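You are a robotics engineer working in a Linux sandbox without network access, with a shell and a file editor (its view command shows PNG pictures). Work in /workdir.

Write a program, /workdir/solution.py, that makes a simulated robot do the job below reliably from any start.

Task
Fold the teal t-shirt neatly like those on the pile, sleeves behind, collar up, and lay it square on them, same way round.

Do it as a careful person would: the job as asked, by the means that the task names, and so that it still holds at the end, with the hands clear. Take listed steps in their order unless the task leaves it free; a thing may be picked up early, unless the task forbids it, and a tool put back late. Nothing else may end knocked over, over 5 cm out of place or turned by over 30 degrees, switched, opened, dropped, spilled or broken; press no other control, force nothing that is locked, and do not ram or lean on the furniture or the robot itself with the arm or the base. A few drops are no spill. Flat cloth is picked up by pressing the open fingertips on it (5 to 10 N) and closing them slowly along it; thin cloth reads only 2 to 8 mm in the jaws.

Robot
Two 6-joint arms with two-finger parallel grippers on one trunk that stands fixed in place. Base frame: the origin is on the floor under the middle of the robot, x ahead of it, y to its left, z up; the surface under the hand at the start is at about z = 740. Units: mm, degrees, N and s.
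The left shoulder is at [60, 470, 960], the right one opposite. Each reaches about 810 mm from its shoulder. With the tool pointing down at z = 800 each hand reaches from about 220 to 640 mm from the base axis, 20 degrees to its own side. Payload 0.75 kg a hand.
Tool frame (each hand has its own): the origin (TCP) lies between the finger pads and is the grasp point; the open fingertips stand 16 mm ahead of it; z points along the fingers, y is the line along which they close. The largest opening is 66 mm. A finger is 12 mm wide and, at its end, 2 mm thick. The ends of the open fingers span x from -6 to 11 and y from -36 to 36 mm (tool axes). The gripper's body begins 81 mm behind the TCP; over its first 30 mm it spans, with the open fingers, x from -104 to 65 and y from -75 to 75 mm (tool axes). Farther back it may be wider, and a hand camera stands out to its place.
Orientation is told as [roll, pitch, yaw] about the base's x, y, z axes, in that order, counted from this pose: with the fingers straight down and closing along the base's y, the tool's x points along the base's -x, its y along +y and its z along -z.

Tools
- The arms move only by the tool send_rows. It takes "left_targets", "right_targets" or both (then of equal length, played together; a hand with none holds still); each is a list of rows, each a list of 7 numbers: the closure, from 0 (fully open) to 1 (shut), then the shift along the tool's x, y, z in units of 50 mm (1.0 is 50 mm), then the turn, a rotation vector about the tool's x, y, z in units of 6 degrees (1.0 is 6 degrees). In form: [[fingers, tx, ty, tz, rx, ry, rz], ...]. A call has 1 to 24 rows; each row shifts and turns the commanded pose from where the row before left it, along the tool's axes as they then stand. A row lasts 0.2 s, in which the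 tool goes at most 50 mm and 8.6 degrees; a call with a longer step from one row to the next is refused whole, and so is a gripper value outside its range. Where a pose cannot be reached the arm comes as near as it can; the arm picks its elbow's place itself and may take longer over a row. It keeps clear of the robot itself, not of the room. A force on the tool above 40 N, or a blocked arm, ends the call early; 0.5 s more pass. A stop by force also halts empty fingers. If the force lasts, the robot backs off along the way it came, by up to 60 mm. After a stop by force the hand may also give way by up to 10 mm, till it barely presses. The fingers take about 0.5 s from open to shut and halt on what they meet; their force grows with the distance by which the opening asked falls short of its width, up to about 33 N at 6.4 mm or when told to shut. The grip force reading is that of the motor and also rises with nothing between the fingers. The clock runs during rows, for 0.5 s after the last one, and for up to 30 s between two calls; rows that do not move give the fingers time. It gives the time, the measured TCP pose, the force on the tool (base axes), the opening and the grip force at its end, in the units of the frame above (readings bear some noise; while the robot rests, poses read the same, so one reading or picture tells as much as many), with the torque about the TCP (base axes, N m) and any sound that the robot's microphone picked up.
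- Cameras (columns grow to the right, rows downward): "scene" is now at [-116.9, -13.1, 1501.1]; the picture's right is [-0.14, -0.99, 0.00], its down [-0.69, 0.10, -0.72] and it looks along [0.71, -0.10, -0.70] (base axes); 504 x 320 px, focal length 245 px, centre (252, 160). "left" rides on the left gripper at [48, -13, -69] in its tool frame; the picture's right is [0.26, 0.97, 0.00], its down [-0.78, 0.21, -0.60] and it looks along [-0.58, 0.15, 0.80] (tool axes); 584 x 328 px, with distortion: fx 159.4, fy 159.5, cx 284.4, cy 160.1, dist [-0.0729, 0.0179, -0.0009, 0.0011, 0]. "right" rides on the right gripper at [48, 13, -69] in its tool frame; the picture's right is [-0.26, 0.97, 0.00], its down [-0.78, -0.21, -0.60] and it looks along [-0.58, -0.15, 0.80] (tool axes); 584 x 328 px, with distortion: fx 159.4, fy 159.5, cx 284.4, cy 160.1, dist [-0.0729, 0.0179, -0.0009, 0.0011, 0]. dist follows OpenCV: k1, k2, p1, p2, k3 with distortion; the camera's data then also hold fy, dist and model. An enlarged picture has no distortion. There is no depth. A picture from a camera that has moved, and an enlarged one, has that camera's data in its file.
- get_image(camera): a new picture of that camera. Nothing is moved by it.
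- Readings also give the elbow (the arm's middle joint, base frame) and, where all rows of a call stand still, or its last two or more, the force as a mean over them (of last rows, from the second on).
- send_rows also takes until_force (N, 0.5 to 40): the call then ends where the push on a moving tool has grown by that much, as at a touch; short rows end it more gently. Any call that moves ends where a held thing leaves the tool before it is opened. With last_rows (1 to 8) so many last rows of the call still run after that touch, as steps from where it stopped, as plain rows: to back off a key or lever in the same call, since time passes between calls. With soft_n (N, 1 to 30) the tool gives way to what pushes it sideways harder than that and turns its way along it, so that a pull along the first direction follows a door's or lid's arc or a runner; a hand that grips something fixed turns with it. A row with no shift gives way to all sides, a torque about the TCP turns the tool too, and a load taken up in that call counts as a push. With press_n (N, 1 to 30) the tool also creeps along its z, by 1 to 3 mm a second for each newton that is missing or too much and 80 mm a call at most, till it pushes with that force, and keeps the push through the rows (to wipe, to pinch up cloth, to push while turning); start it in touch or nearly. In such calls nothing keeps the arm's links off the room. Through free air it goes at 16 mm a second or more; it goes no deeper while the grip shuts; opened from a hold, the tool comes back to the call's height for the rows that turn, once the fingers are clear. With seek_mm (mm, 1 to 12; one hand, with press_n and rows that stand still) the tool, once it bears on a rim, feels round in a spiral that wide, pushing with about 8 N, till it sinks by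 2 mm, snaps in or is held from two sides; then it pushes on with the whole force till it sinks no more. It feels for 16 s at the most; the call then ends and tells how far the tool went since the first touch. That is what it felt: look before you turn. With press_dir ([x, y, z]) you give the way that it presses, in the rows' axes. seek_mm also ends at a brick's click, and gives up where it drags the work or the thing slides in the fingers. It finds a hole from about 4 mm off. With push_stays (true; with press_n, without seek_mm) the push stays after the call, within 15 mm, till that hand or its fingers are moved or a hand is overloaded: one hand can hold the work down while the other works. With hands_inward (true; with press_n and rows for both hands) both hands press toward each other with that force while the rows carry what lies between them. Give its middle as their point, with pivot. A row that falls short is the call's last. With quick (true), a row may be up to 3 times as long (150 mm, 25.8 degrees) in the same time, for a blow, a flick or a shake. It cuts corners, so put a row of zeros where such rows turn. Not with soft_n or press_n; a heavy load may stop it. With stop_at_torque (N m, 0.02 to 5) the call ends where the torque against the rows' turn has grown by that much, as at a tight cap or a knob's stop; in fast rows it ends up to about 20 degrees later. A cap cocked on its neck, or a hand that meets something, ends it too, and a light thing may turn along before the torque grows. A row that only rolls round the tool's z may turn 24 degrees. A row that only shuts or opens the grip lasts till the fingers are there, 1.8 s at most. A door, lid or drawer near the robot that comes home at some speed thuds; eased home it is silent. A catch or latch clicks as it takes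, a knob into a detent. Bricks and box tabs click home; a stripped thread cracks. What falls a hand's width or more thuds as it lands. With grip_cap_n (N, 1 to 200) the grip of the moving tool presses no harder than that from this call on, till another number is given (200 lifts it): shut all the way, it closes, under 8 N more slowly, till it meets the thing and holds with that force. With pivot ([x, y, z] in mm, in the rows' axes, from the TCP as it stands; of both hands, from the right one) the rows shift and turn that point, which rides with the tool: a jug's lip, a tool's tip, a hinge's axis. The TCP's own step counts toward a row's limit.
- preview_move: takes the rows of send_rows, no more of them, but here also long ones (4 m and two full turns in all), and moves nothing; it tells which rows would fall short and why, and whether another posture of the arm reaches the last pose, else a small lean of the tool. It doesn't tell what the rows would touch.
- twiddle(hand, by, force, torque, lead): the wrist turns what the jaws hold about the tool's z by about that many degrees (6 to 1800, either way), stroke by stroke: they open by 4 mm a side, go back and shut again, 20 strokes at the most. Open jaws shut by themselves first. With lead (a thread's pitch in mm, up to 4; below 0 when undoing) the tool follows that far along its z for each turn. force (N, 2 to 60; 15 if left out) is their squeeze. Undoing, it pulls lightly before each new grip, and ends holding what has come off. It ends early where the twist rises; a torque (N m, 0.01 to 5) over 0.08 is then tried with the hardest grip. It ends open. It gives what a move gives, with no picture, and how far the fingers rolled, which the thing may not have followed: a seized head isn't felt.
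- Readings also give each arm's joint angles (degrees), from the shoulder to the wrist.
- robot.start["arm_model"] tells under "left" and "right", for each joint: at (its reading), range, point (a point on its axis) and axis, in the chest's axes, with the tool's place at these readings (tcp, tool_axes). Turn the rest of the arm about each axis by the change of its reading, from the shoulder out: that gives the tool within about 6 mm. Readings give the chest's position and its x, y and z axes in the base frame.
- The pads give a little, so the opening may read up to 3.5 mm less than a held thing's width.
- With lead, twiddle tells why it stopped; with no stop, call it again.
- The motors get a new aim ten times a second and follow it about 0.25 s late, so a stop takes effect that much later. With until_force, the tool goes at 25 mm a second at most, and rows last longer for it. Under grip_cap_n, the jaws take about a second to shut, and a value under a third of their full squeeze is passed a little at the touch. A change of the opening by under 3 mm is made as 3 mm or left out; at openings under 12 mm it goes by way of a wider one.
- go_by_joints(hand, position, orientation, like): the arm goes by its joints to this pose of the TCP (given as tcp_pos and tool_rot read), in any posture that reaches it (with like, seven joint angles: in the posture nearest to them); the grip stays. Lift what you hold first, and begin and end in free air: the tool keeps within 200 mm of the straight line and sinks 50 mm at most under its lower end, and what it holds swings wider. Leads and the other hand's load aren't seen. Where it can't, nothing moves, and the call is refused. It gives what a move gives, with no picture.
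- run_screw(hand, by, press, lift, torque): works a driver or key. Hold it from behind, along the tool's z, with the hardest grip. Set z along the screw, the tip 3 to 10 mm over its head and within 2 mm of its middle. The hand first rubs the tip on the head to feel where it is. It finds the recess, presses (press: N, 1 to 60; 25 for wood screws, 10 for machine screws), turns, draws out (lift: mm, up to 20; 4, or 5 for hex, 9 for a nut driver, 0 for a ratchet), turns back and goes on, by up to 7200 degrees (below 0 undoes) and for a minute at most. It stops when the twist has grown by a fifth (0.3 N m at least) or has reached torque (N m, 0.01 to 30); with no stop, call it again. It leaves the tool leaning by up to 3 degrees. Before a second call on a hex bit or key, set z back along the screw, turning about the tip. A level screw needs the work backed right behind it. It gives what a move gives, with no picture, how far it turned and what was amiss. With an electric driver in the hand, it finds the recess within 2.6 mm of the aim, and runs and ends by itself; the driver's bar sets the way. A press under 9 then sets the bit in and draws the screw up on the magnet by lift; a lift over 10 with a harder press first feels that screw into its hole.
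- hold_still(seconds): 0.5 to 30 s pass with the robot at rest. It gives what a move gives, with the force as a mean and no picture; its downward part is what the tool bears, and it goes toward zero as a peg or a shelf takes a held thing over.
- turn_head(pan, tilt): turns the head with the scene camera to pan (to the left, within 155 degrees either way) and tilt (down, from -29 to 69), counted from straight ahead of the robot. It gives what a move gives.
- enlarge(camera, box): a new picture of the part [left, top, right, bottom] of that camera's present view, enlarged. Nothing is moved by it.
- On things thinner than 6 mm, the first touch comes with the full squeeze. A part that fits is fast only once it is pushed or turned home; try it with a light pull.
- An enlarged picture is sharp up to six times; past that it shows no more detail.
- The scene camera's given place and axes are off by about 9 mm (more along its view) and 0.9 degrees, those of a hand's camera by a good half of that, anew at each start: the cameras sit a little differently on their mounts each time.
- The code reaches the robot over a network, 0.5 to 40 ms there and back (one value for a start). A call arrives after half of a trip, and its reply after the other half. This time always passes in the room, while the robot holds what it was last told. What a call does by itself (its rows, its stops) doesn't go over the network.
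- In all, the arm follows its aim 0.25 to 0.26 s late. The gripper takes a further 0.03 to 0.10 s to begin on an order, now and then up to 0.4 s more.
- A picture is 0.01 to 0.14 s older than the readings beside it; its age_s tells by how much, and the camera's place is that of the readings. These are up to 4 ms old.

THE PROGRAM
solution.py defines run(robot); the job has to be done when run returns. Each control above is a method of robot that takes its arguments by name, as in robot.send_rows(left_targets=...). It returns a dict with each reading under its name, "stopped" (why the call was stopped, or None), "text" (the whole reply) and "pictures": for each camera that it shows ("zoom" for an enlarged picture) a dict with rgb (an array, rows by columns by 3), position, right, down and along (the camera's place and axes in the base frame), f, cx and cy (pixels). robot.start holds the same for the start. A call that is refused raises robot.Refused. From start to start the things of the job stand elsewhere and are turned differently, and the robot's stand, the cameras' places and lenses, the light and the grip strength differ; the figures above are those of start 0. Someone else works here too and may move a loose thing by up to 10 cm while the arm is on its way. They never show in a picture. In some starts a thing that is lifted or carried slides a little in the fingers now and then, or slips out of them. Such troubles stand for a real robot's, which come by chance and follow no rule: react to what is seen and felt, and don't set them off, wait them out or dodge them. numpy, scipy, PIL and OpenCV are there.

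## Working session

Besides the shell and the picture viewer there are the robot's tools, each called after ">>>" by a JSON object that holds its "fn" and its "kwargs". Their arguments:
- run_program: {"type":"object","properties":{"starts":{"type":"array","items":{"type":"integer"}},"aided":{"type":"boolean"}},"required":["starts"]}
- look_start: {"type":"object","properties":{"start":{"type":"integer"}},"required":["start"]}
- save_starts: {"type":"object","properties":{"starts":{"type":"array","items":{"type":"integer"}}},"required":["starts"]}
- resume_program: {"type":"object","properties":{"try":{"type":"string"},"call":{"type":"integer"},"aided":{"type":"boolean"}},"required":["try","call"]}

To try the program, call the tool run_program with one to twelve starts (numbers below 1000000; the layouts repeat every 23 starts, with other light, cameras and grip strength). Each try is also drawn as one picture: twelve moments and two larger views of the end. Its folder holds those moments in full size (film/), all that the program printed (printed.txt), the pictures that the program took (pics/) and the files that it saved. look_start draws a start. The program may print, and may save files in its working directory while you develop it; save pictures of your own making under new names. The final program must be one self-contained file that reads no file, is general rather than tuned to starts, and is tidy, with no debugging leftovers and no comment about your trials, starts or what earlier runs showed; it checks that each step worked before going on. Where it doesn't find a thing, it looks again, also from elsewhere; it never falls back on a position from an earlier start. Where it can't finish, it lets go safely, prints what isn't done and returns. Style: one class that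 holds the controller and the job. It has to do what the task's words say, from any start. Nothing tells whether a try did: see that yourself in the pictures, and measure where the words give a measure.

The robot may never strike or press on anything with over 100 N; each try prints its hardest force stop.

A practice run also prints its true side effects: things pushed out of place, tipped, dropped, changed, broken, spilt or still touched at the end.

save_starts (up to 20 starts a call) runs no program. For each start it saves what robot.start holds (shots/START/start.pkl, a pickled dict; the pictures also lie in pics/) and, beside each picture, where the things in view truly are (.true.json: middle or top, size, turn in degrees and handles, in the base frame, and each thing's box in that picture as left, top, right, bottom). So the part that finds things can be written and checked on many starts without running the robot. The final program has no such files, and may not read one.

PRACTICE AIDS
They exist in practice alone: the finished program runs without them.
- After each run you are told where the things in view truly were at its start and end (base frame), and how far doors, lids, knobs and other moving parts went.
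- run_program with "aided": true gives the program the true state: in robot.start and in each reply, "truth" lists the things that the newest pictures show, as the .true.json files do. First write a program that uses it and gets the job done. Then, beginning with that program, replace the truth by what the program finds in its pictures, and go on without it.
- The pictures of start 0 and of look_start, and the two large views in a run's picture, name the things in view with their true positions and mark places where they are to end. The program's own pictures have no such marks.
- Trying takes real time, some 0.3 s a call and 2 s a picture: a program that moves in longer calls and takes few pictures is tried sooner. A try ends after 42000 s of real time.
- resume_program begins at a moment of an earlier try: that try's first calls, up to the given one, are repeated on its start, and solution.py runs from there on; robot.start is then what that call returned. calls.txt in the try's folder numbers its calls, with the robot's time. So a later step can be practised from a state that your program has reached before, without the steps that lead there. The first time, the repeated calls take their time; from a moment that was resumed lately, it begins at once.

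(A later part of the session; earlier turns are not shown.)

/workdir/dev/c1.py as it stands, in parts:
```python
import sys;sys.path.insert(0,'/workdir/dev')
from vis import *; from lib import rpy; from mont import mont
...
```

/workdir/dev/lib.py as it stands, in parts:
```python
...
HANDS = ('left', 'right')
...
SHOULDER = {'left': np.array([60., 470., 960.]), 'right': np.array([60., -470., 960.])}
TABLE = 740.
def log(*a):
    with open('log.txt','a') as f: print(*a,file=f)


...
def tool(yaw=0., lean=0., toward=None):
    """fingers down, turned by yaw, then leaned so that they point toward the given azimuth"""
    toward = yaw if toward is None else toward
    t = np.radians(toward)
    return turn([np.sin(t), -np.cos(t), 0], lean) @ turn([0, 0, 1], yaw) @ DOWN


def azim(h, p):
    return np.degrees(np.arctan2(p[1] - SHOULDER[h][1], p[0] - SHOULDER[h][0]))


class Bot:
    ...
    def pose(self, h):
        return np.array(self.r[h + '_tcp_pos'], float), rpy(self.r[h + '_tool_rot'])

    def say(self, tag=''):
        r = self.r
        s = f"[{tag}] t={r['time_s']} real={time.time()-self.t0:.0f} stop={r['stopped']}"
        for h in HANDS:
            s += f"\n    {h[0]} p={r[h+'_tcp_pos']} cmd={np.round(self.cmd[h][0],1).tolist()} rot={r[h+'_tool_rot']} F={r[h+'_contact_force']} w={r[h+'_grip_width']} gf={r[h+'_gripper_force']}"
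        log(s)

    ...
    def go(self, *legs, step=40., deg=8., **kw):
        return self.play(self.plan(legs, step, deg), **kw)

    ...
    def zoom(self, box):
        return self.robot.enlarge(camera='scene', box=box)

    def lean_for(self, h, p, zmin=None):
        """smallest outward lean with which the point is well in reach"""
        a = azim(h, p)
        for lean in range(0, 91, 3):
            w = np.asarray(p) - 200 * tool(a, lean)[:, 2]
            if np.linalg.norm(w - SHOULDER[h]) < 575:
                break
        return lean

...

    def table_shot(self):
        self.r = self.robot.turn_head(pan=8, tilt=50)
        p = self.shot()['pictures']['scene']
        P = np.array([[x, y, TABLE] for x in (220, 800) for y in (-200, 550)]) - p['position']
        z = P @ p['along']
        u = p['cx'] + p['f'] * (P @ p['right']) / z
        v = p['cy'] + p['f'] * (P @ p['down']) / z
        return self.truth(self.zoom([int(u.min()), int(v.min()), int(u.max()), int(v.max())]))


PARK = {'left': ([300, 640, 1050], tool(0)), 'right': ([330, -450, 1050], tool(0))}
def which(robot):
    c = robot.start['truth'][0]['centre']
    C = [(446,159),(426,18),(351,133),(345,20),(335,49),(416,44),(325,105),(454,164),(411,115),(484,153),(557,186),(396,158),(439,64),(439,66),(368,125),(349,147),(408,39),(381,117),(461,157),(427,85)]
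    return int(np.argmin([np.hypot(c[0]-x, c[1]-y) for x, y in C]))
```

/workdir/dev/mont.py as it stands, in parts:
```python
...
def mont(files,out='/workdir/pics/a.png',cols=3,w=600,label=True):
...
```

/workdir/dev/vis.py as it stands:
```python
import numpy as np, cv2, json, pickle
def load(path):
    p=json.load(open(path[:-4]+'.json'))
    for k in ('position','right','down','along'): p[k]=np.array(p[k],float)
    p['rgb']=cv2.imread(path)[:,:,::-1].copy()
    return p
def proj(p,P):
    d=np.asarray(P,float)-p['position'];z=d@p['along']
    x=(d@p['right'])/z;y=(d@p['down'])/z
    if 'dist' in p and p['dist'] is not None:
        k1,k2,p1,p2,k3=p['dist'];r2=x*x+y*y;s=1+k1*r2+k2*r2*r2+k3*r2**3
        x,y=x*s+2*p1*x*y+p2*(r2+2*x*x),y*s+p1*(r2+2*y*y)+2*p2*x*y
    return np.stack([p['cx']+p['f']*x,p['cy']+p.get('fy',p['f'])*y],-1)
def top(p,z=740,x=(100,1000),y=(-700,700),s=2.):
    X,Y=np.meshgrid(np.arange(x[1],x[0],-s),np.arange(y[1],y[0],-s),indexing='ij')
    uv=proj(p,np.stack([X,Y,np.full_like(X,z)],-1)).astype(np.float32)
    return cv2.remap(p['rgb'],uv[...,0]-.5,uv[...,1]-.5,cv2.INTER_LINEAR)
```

View /workdir/pics/a.png

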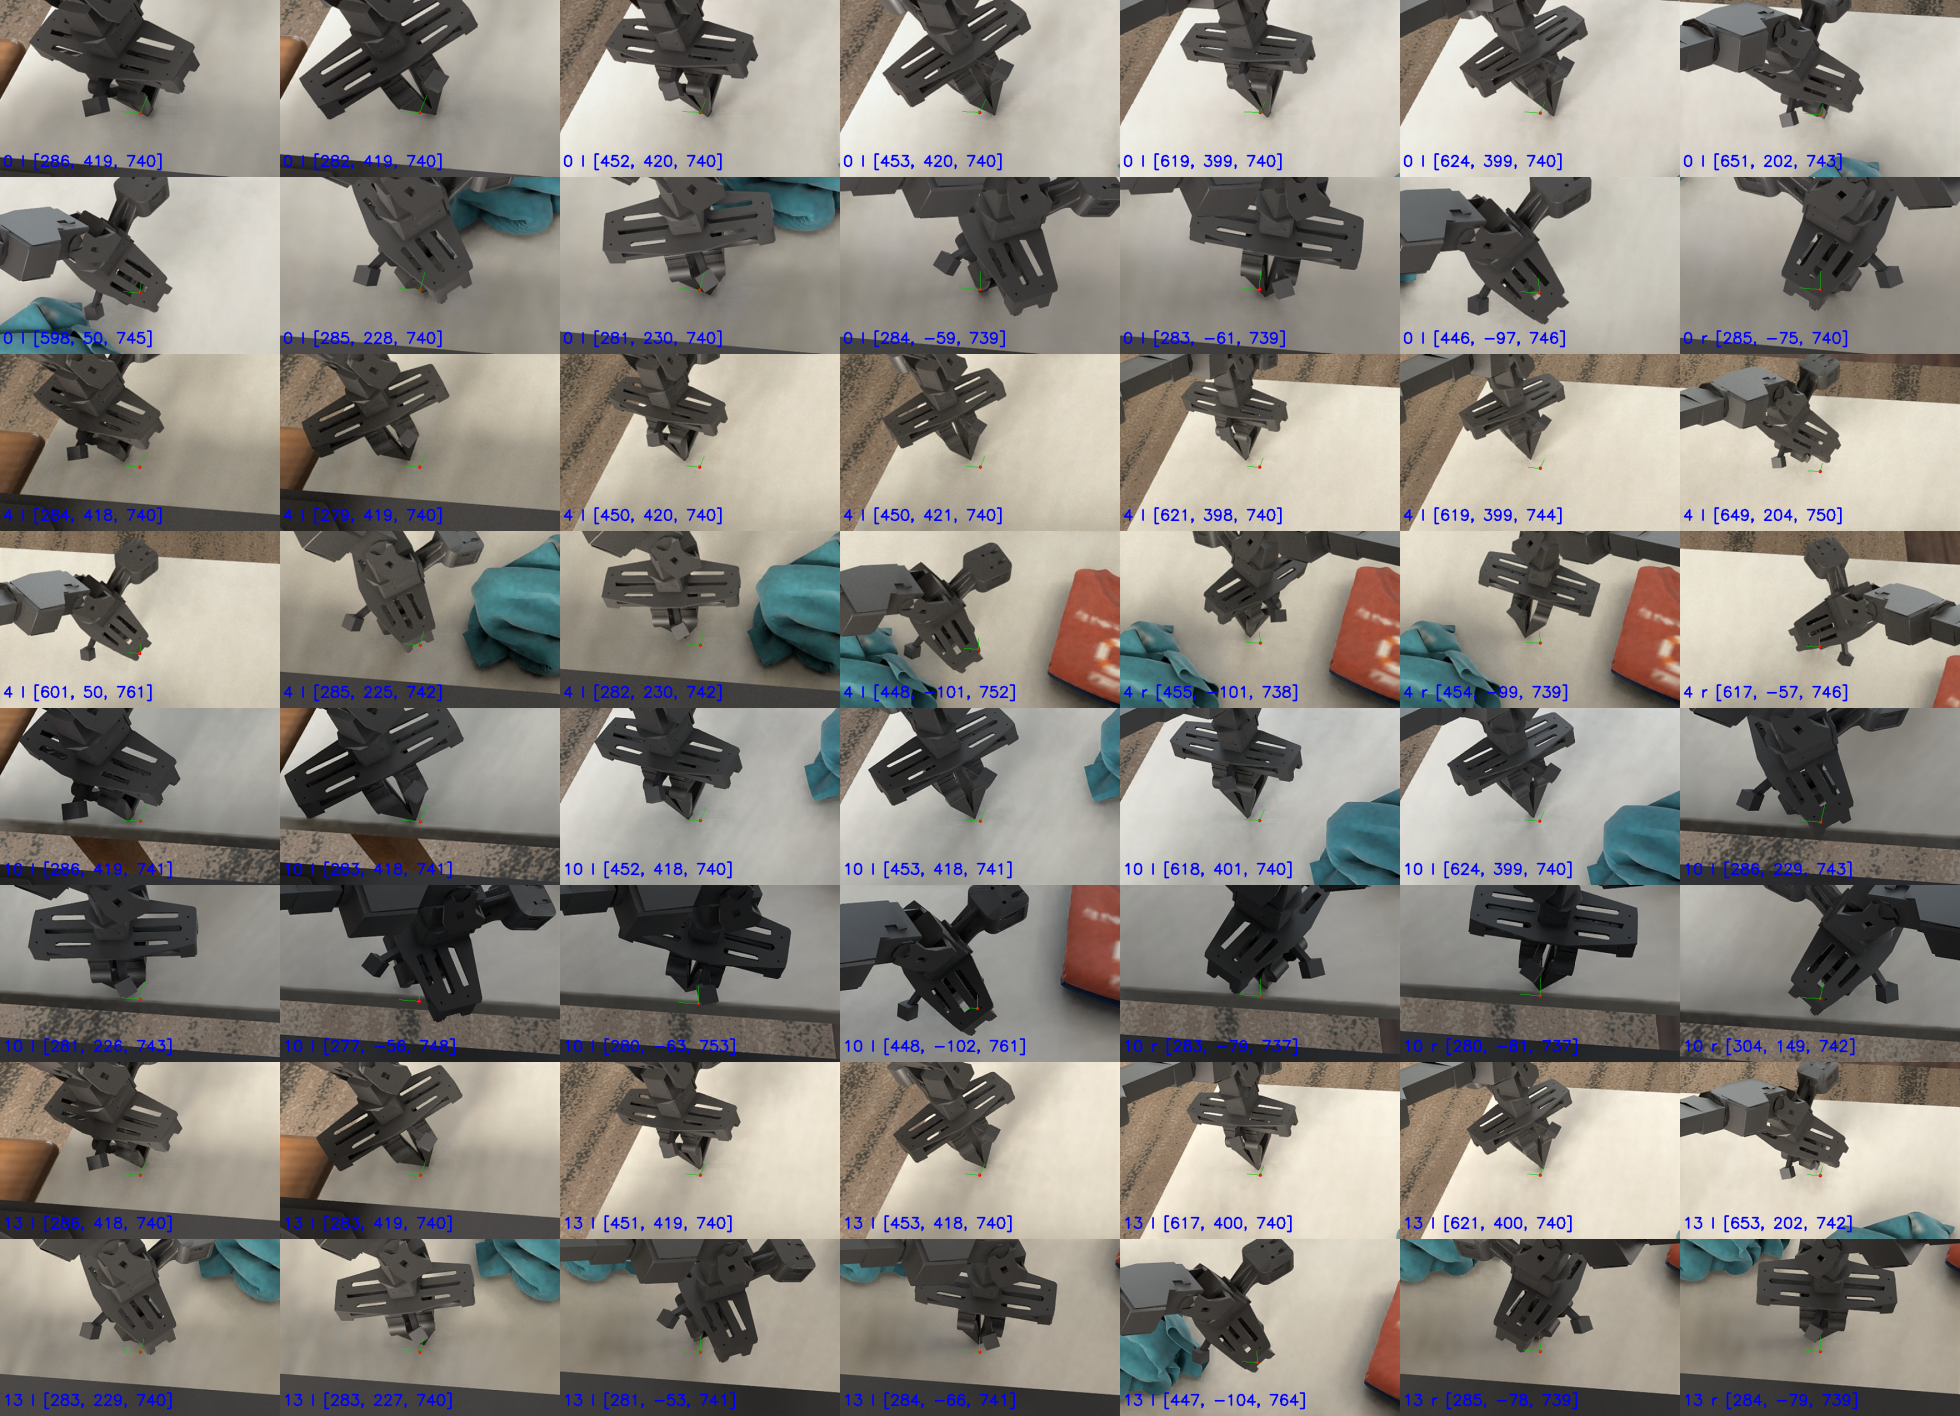

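```bash
cd /workdir; grep -A14 '^\[cap' runs/009_start0/log.txt | cut -c1-250 | tail -12; grep -h STOPPED runs/009_start*/log.txt | sed 's/[0-9.]\+/N/g' | sort | uniq -c; grep -A2 '^\[touch' runs/009_start13/log.txt | grep -v '^--' | cut -c1-150 | sed -n 16,42p | grep -v ' r p'
```

```text
time_s: 136.2
left_tcp_pos: [422.0, 411.9, 762.9]
left_tool_rot: [-2.2, -1.3, -0.2]
left_contact_force: [0.3, -0.7, 1.5]
left_mean force: [-0.95, 0.04, 0.92]
left_ft_torque: [0.03, 0.02, 0.02]
left_grip_width: 0.0
left_gripper_force: 26.2
left_joint angles: [8.0, 25.7, 0.0, 118.1, 3.5, 34.7, 5.0]
le
[after] t=136.9 real=143 stop=None
    l p=[421.9, 411.9, 762.7] cmd=[420.0, 420.0, 762.0] rot=[-2.2, -1.3, -0.2] F=[-1.6, -0.5, 1.5] w=0.0 gf=25.8
     46 STOPPED stopped in row N (left hand): the force on the tool changed by as much as was asked; the commanded pose now lies on the row's line, as far along as the tool got
     42 STOPPED stopped in row N (right hand): the force on the tool changed by as much as was asked; the commanded pose now lies on the row's line, as far along as the tool got
[touch 2.1] t=34.2 real=35 stop=stopped in row 7 (left hand): the force on the tool changed by as much as was asked; the commanded pose now lies on th
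    l p=[621.2, 400.4, 756.2] cmd=[621.2, 400.4, 756.2] rot=[0.0, -0.2, 52.7] F=[0.1, 0.2, 2.3] w=0.0 gf=16.6
[touch 2.0] t=40.2 real=41 stop=stopped in row 7 (left hand): the force on the tool changed by as much as was asked; the commanded pose now lies on th
    l p=[646.7, 204.5, 756.1] cmd=[646.7, 204.5, 756.1] rot=[0.6, -24.4, -24.7] F=[2.8, -2.4, 1.4] w=0.0 gf=16.5
[touch 2.2] t=45.7 real=46 stop=stopped in row 7 (left hand): the force on the tool changed by as much as was asked; the commanded pose now lies on th
    l p=[283.2, 228.8, 756.2] cmd=[283.2, 228.8, 756.2] rot=[0.1, -0.8, -47.5] F=[-0.2, 0.7, 3.4] w=0.0 gf=16.4
[touch 1.9] t=50.9 real=51 stop=stopped in row 7 (left hand): the force on the tool changed by as much as was asked; the commanded pose now lies on th
    l p=[282.9, 227.3, 756.2] cmd=[282.9, 227.3, 756.2] rot=[-0.5, -0.3, 12.2] F=[0.2, 2.0, 3.9] w=0.0 gf=16.2
[touch 1.4] t=56.1 real=58 stop=stopped in row 4 (left hand): the force on the tool changed by as much as was asked; the commanded pose now lies on th
    l p=[280.7, -53.4, 757.1] cmd=[280.7, -53.4, 757.1] rot=[0.3, 1.6, -67.1] F=[-0.3, 1.9, -0.3] w=0.0 gf=16.9
[touch 1.9] t=61.4 real=63 stop=None
    l p=[283.9, -65.8, 756.5] cmd=[280.0, -60.0, 741.0] rot=[-1.2, -0.9, -7.9] F=[0.2, 0.0, 1.4] w=0.0 gf=16.0
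[touch 1.1] t=66.0 real=68 stop=stopped in row 3 (left hand): the force on the tool changed by as much as was asked; the commanded pose now lies on th
    l p=[442.0, -95.8, 776.8] cmd=[442.0, -95.8, 776.8] rot=[-0.3, -36.0, -55.8] F=[0.6, -0.5, -1.9] w=0.0 gf=16.6
[touch 2.0] t=75.4 real=76 stop=stopped in row 7 (right hand): the force on the tool changed by as much as was asked; the commanded pose now lies on t
    l p=[296.4, 639.2, 1039.8] cmd=[300.0, 640.0, 1050.0] rot=[-2.9, -0.5, 0.0] F=[1.1, 0.7, 0.8] w=0.0 gf=16.4
[touch 2.0] t=80.9 real=81 stop=stopped in row 7 (right hand): the force on the tool changed by as much as was asked; the commanded pose now lies on t
    l p=[296.3, 639.2, 1039.7] cmd=[300.0, 640.0, 1050.0] rot=[-2.9, -0.5, 0.0] F=[0.9, 0.3, 0.3] w=0.0 gf=16.8
```

```bash
cd /workdir; python3 - <<'EOF'
s=open('dev/lib.py').read()
a=s.index("    def lean_for")
b=s.index("    def table_shot")
s=s[:a]+'''    def lean_to(self, h, p, yaw, toward, most=90., arm=585.):
        """least lean with which the point is in reach, and what is then still missing"""
        leans = np.radians(np.arange(0, most + .1, .5))
        t = np.radians(toward)
        z = np.stack([np.sin(leans) * np.cos(t), np.sin(leans) * np.sin(t), -np.cos(leans)], 1)
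        d = np.linalg.norm(np.asarray(p) - 200 * z - SHOULDER[h], axis=1) - arm
        i = int(np.argmax(d <= 0)) if d.min() <= 0 else int(np.argmin(d))
        return np.degrees(leans[i]), max(d[i], 0.)

    def reach(self, h, p, yaw=None, lean=0.):
        a = azim(h, p)
        yaw = a if yaw is None else yaw
        return np.array(p, float), tool(yaw, max(lean, self.lean_to(h, p, yaw, a)[0]), a)

    def stance(self, h, xy, ridge=None):
        """yaw and lean for a pinch whose ridge runs along the given azimuth"""
        p = np.array([*xy[:2], TABLE + 16])
        a = azim(h, p)
        off = 0 if ridge is None else (ridge - a + 90) % 180 - 90
        for k in np.arange(1, -.01, -.05):
            yaw = a + k * off
            lean, miss = self.lean_to(h, p, yaw, yaw, 38.)
            if not miss:
                break
        return yaw, lean

    def pinch(self, spots, open_=0.3, press=5):
        """spots: hand -> (xy, ridge)"""
        st = {h: self.stance(h, *spots[h]) for h in spots}
        R = {h: tool(*st[h]) for h in spots}
        self.yaw = {h: st[h][0] for h in spots}
        tip = {h: np.array([*spots[h][0][:2], TABLE]) - 16 * R[h][:, 2] for h in spots}
        log('pinch', {h: (np.round(spots[h][0][:2]).tolist(), np.round(st[h]).tolist()) for h in spots})
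        self.go({h: (*self.reach(h, tip[h] + [0, 0, 170], *st[h]), open_) for h in spots}, {h: (tip[h] + [0, 0, 45], R[h]) for h in spots}, step=48)
        aim = {h: tip[h] + [0, 0, 2] - np.clip(self.pose(h)[0] - self.cmd[h][0], -10, 10) * [1, 1, 0] for h in spots}
        self.go({**{h: (aim[h], None) for h in spots}, 'n': 3})
        self.say('near')
        self.go({**{h: (self.cmd[h][0] - [0, 0, 3], None) for h in spots}, 'n': 3}, press_n=press)
        self.say('pressed'); self.extra()
        for k in range(2):
            if self.go({**{h: (self.cmd[h][0] - [0, 0, 2.4], None, 1.) for h in spots}, 'n': 3}, press_n=press): break
        self.say('pinched'); self.extra()
        for h in spots: self.cmd[h] = self.pose(h)

    def extra(self):
        log('   text:', [l for l in self.r['text'].split('\\n') if not l.startswith(('left_', 'right_', 'chest', 'head', 'time', 'left j', 'right j'))])

    def release(self, hands, open_=0.45, back=60):
        for k in range(3):
            if self.go({**{h: (self.cmd[h][0]+[0,0,2], None, open_) for h in hands}, 'n': 2}, {'n': 1},
                {h: (self.cmd[h][0] - back * self.cmd[h][1][:, 2] + [0, 0, 20], None) for h in hands}): break
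        self.say('released')

    def park(self, hands=HANDS):
        self.go({h: self.reach(h, self.cmd[h][0] + [0, 0, 90]) for h in hands if self.cmd[h][0][2] < 900}, {h: PARK[h] for h in hands}, step=48)
        for h in hands:
            self.r = self.robot.go_by_joints(hand=h, position=list(PARK[h][0]), orientation=[0, 0, 0])
            self.cmd[h] = (np.array(PARK[h][0], float), PARK[h][1])

    def bar(self):
        l, r = self.cmd['left'][0], self.cmd['right'][0]
        d = l - r
        return np.array([*(l + r) / 2, np.degrees(np.arctan2(d[1], d[0])), np.linalg.norm(d) / 2])

    def carry(self, *keys, step=45., **kw):
        """keys: (x, y, z, azimuth from right to left hand, half width)"""
        cur = self.bar()
        legs = []
        for key in keys:
            key = np.array([c if k is None else k for k, c in zip(key, cur)], float)
            d = key - cur
            n = int(np.ceil(max((np.linalg.norm(d[:3]) + abs(np.radians(d[3])) * cur[4] + abs(d[4])) / step, abs(d[3]) / 7, 1)))
            for i in range(1, n + 1):
                x, y, z, a, w = cur + d * i / n
                leg = {}
                for h, s in (('left', 1), ('right', -1)):
                    self.yaw[h] += d[3] / n
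                    leg[h] = self.reach(h, [x + s * w * np.cos(np.radians(a)), y + s * w * np.sin(np.radians(a)), z], self.yaw[h])
                legs.append(leg)
            cur = key
        return self.go(*legs, step=49., deg=8.5, **kw)

'''+s[b:]
open('dev/lib.py','w').write(s)
EOF
cat > dev/e6.py <<'EOF'
def unit(v): return np.asarray(v,float)/np.linalg.norm(v)
def az(v): return np.degrees(np.arctan2(v[1],v[0]))
def run(robot):
    b=Bot(robot); k=which(robot); T=robot.start['truth'][0]
    op=[.3,.5,.6][k%3]; log('open',op)
    b.r=robot.turn_head(pan=8,tilt=50)
    c=np.array(T['centre']); cs=np.array(T['corners'])
    inward=lambda p,d: p[:2]+unit((c-p)[:2])*d
    yc=140
    b.pinch({'left':(inward(cs[1],16),None),'right':(inward(cs[2],12),None)},.3)
    b.carry((400,None,950,90,170),(330,yc,1080,90,236),(300,yc,1000,90,236),(480,yc,800,90,236),(570,yc,768,90,225)); b.say('laid1')
    b.release(HANDS); b.park(); T=b.table_shot()
    # hem
    oc=np.array(T['own_corners']); c=np.array(T['centre'])
    hem=oc[:2][np.argsort(-oc[:2,1])][:,:2]
    if np.linalg.norm(hem[0]-hem[1])<270: return
    u=unit(hem[0]-hem[1]); v=np.array([-u[1],u[0]]); v*=np.sign(v@(c[:2]-hem[0]))
    ins=(1-op)*33+6
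    b.pinch({'left':(hem[0]-ins*u+12*v,az(v)),'right':(hem[1]+ins*u+12*v,az(v))},op)
    b.carry((420,None,950,90,None),(450,yc,1190,90,None),(590,yc,1170,90,None),(560,yc,1080,90,None),(340,yc,810,90,None),(255,yc,764,90,None)); b.say('laid2')
    b.release(HANDS); b.park(); T=b.table_shot()
    # first side
    oc=np.array(T['own_corners']); N=np.array(T['neck'][:2]); H=oc[:2,:2].mean(0)
    a=unit(N-H); n=np.array([a[1],-a[0]])
    b.pinch({'left':(N-28*a+90*n,az(a)),'right':(H+22*a+90*n,az(a))},op)
    b.carry((420,None,930,None,None),(380,140,1110,45,None),(290,170,1090,90,None),(300,170,1020,90,None),(460,170,800,90,None),(530,170,768,90,None)); b.say('laid3')
    l,r=b.pose('left')[0][:2],b.pose('right')[0][:2]
    b.release(HANDS); b.park(); T=b.table_shot()
    # second side
    a=unit(l-r); n=np.array([a[1],-a[0]])
    b.pinch({'left':(l-180*n,az(a)),'right':(r-180*n,az(a))},op)
    s=b.bar()
    b.carry((s[0]+50,None,850,None,None),(s[0]+130,None,915,None,None),(s[0]+120,None,890,None,None),(s[0]+50,None,795,None,None),(s[0]-15,None,768,None,None)); b.say('laid4')
    l2,r2=b.pose('left')[0][:2],b.pose('right')[0][:2]
    b.release(HANDS); b.park(); T=b.table_shot()
    # cross fold
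    N=np.array(T['neck'][:2]); a=unit(l2-r2); n=np.array([a[1],-a[0]])
    P=l2+90*n; P=P+a*((N-P)@a-212)
    h='left'
    b.pinch({h:(P,az(n))},op)
    y=b.yaw[h]; p=b.cmd[h][0]; a3=np.array([*a,0]); up=np.array([0,0,1.])
    b.go({h:b.reach(h,p+up*250,y)},{h:b.reach(h,p+up*250+a3*200,y)}); b.say('hang')
    b.r=robot.turn_head(pan=20,tilt=45); b.zoom([170,60,334,200])
    b.go({h:b.reach(h,p+up*200+a3*185,y)},{h:b.reach(h,p+up*45+a3*20,y)},{h:b.reach(h,p+up*12-a3*30,y)}); b.say('laid5')
    b.release([h]); b.park([h]); b.table_shot(); b.say('end')
EOF
cat dev/lib.py dev/e6.py > solution.py
```

```text
(no output)
```

>>> {"fn": "run_program", "kwargs": {"starts": [0,3,4,5,8,13,15,16,17], "aided": true}}

```text
start 0: the program ran to its end; ended at 131 s after 66 calls; force stops 0; side effects: none; picture: runs/010_start0/film.png
truly, at the start (base frame, mm): teal crew t-shirt middle [446.0, 159.0, 768.0], its own corners (two of the hem, then the upper outer ends) [[381.0, 168.0, 742.0], [421.0, 85.0, 742.0], [455.0, 63.0, 741.0], [391.0, 234.0, 741.0]], the middle of its top edge [547.0, 152.0, 742.0], 21% lying open; folded red crew t-shirt middle [342.0, -359.0, 771.0], turned -90.0 degrees; folded blue crew t-shirt middle [353.0, -367.0, 750.0], turned -92.0 degrees
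truly, at the end (base frame, mm): teal crew t-shirt middle [408.0, 247.0, 759.0], its own corners (two of the hem, then the upper outer ends) [[359.0, 270.0, 741.0], [460.0, 255.0, 742.0], [417.0, 320.0, 741.0], [335.0, 325.0, 741.0]], the middle of its top edge [425.0, 337.0, 788.0], 27% lying open; folded red crew t-shirt middle [342.0, -359.0, 771.0], turned -90.0 degrees; folded blue crew t-shirt middle [353.0, -367.0, 750.0], turned -92.0 degrees

start 3: the program ran to its end; ended at 147 s after 67 calls; force stops 0; side effects: none; picture: runs/010_start3/film.png
truly, at the start (base frame, mm): teal crew t-shirt middle [345.0, 20.0, 768.0], its own corners (two of the hem, then the upper outer ends) [[280.0, 32.0, 742.0], [317.0, -52.0, 742.0], [350.0, -76.0, 741.0], [293.0, 98.0, 741.0]], the middle of its top edge [446.0, 10.0, 742.0], 21% lying open; folded red crew t-shirt middle [407.0, -271.0, 771.0], turned -69.0 degrees; folded blue crew t-shirt middle [420.0, -273.0, 750.0], turned -72.0 degrees
truly, at the end (base frame, mm): teal crew t-shirt middle [426.0, 179.0, 762.0], its own corners (two of the hem, then the upper outer ends) [[372.0, 205.0, 742.0], [474.0, 194.0, 742.0], [428.0, 229.0, 744.0], [361.0, 258.0, 741.0]], the middle of its top edge [402.0, 262.0, 749.0], 25% lying open; folded red crew t-shirt middle [407.0, -271.0, 771.0], turned -69.0 degrees; folded blue crew t-shirt middle [420.0, -273.0, 750.0], turned -72.0 degrees

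start 4: the program ran to its end; ended at 138 s after 67 calls; force stops 0; side effects: none; picture: runs/010_start4/film.png
truly, at the start (base frame, mm): teal crew t-shirt middle [335.0, 49.0, 768.0], its own corners (two of the hem, then the upper outer ends) [[272.0, 66.0, 742.0], [301.0, -21.0, 742.0], [332.0, -48.0, 741.0], [290.0, 131.0, 741.0]], the middle of its top edge [435.0, 30.0, 742.0], 21% lying open; folded red crew t-shirt middle [453.0, -315.0, 771.0], turned -110.0 degrees; folded blue crew t-shirt middle [458.0, -323.0, 750.0], turned -113.0 degrees
truly, at the end (base frame, mm): teal crew t-shirt middle [409.0, 279.0, 764.0], its own corners (two of the hem, then the upper outer ends) [[323.0, 249.0, 743.0], [514.0, 251.0, 744.0], [440.0, 292.0, 741.0], [325.0, 354.0, 742.0]], the middle of its top edge [456.0, 383.0, 756.0], 27% lying open; folded red crew t-shirt middle [453.0, -315.0, 771.0], turned -110.0 degrees; folded blue crew t-shirt middle [458.0, -323.0, 750.0], turned -113.0 degrees

start 5: the program ran to its end; ended at 118 s after 66 calls; force stops 0; side effects: none; picture: runs/010_start5/film.png
truly, at the start (base frame, mm): teal crew t-shirt middle [416.0, 44.0, 768.0], its own corners (two of the hem, then the upper outer ends) [[351.0, 49.0, 742.0], [397.0, -31.0, 742.0], [432.0, -51.0, 741.0], [357.0, 116.0, 741.0]], the middle of its top edge [518.0, 44.0, 742.0], 21% lying open; folded red crew t-shirt middle [360.0, -413.0, 771.0], turned -90.0 degrees
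truly, at the end (base frame, mm): teal crew t-shirt middle [342.0, 310.0, 758.0], its own corners (two of the hem, then the upper outer ends) [[239.0, 211.0, 742.0], [437.0, 300.0, 741.0], [375.0, 285.0, 764.0], [269.0, 350.0, 741.0]], the middle of its top edge [404.0, 410.0, 756.0], 32% lying open; folded red crew t-shirt middle [360.0, -413.0, 771.0], turned -90.0 degrees; folded blue crew t-shirt middle [371.0, -422.0, 750.0], turned -93.0 degrees

start 8: the program ran to its end; ended at 124 s after 67 calls; force stops 0; side effects: none; picture: runs/010_start8/film.png
truly, at the start (base frame, mm): teal crew t-shirt middle [411.0, 115.0, 768.0], its own corners (two of the hem, then the upper outer ends) [[346.0, 117.0, 742.0], [395.0, 39.0, 742.0], [431.0, 20.0, 741.0], [349.0, 184.0, 741.0]], the middle of its top edge [513.0, 119.0, 742.0], 20% lying open; folded red crew t-shirt middle [430.0, -385.0, 771.0], turned -101.0 degrees; folded blue crew t-shirt middle [438.0, -399.0, 750.0], turned -104.0 degrees
truly, at the end (base frame, mm): teal crew t-shirt middle [407.0, 180.0, 763.0], its own corners (two of the hem, then the upper outer ends) [[363.0, 141.0, 772.0], [437.0, 123.0, 781.0], [467.0, 207.0, 741.0], [338.0, 206.0, 741.0]], the middle of its top edge [399.0, 266.0, 744.0], 29% lying open; folded red crew t-shirt middle [430.0, -385.0, 771.0], turned -101.0 degrees; folded blue crew t-shirt middle [438.0, -399.0, 750.0], turned -104.0 degrees

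start 13: the program ran to its end; ended at 127 s after 66 calls; force stops 0; side effects: none; picture: runs/010_start13/film.png
truly, at the start (base frame, mm): teal crew t-shirt middle [439.0, 66.0, 768.0], its own corners (two of the hem, then the upper outer ends) [[384.0, 102.0, 742.0], [385.0, 10.0, 742.0], [406.0, -25.0, 741.0], [422.0, 158.0, 741.0]], the middle of its top edge [528.0, 16.0, 742.0], 20% lying open; folded red crew t-shirt middle [450.0, -357.0, 771.0], turned -115.0 degrees
truly, at the end (base frame, mm): teal crew t-shirt middle [414.0, 193.0, 762.0], its own corners (two of the hem, then the upper outer ends) [[410.0, 54.0, 742.0], [486.0, 203.0, 753.0], [410.0, 141.0, 741.0], [288.0, 310.0, 747.0]], the middle of its top edge [408.0, 235.0, 742.0], 27% lying open; folded red crew t-shirt middle [450.0, -357.0, 771.0], turned -115.0 degrees; folded blue crew t-shirt middle [455.0, -363.0, 750.0], turned -117.0 degrees

start 15: the program ran to its end; ended at 116 s after 65 calls; force stops 0; side effects: none; picture: runs/010_start15/film.png
truly, at the start (base frame, mm): teal crew t-shirt middle [349.0, 147.0, 768.0], its own corners (two of the hem, then the upper outer ends) [[284.0, 142.0, 742.0], [340.0, 70.0, 742.0], [378.0, 54.0, 741.0], [280.0, 209.0, 741.0]], the middle of its top edge [450.0, 161.0, 742.0], 21% lying open; folded red crew t-shirt middle [420.0, -285.0, 771.0], turned -60.0 degrees; folded blue crew t-shirt middle [432.0, -290.0, 750.0], turned -63.0 degrees
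truly, at the end (base frame, mm): teal crew t-shirt middle [457.0, 71.0, 751.0], its own corners (two of the hem, then the upper outer ends) [[294.0, 84.0, 744.0], [382.0, -15.0, 742.0], [469.0, 4.0, 743.0], [561.0, 267.0, 741.0]], the middle of its top edge [621.0, 31.0, 742.0], 56% lying open; folded red crew t-shirt middle [420.0, -285.0, 771.0], turned -60.0 degrees; folded blue crew t-shirt middle [432.0, -290.0, 750.0], turned -63.0 degrees

start 16: the program ran to its end; ended at 125 s after 67 calls; force stops 0; side effects: none; picture: runs/010_start16/film.png
truly, at the start (base frame, mm): teal crew t-shirt middle [408.0, 39.0, 768.0], its own corners (two of the hem, then the upper outer ends) [[343.0, 39.0, 742.0], [395.0, -37.0, 742.0], [431.0, -55.0, 741.0], [343.0, 106.0, 741.0]], the middle of its top edge [510.0, 47.0, 742.0], 20% lying open; folded red crew t-shirt middle [383.0, -327.0, 771.0], turned -63.0 degrees; folded blue crew t-shirt middle [396.0, -332.0, 750.0], turned -65.0 degrees
truly, at the end (base frame, mm): teal crew t-shirt middle [445.0, 29.0, 754.0], its own corners (two of the hem, then the upper outer ends) [[455.0, 52.0, 742.0], [253.0, 13.0, 741.0], [429.0, 15.0, 741.0], [519.0, 156.0, 741.0]], the middle of its top edge [581.0, -41.0, 752.0], 39% lying open; folded red crew t-shirt middle [383.0, -327.0, 771.0], turned -63.0 degrees; folded blue crew t-shirt middle [396.0, -332.0, 750.0], turned -65.0 degrees

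start 17: the program ran to its end; ended at 125 s after 66 calls; force stops 0; side effects: none; picture: runs/010_start17/film.png
truly, at the start (base frame, mm): teal crew t-shirt middle [381.0, 117.0, 768.0], its own corners (two of the hem, then the upper outer ends) [[319.0, 137.0, 742.0], [344.0, 49.0, 742.0], [374.0, 21.0, 741.0], [340.0, 201.0, 741.0]], the middle of its top edge [480.0, 94.0, 742.0], 20% lying open; folded red crew t-shirt middle [469.0, -318.0, 771.0], turned -77.0 degrees; folded blue crew t-shirt middle [483.0, -317.0, 750.0], turned -80.0 degrees
truly, at the end (base frame, mm): teal crew t-shirt middle [410.0, 267.0, 764.0], its own corners (two of the hem, then the upper outer ends) [[340.0, 304.0, 750.0], [370.0, 222.0, 753.0], [415.0, 299.0, 741.0], [297.0, 368.0, 741.0]], the middle of its top edge [495.0, 287.0, 742.0], 25% lying open; folded red crew t-shirt middle [469.0, -318.0, 771.0], turned -77.0 degrees; folded blue crew t-shirt middle [483.0, -317.0, 750.0], turned -80.0 degrees
```

```bash
cd /workdir; cat > dev/seq.py <<'EOF'
import sys,glob;sys.path.insert(0,'/workdir/dev')
from vis import *; from mont import mont
run=sys.argv[1]; starts=sys.argv[2].split(','); w=int(sys.argv[3]) if len(sys.argv)>3 else 320
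rows=[]
for s in starts:
    r=[]
    for f in sorted(glob.glob(f'/workdir/runs/{run}_start{s}/pics/*zoom.png')):
        p=load(f)
        im=top(p,744,(200,720),(-130,470),1.5)[:,:,::-1].copy()
        cv2.putText(im,f'{s}:{f[-12:-9]}',(4,18),0,.6,(0,0,255),2); r.append(im)
    rows.append(r)
n=max(map(len,rows))
mont([im for r in rows for im in r+[r[0]*0]*(n-len(r))],cols=n,w=w)
EOF
python3 dev/seq.py 010 0,3,4,5,8 325; cp pics/a.png pics/b.png; python3 dev/seq.py 010 13,15,16,17 325
```

```text
(no output)
```

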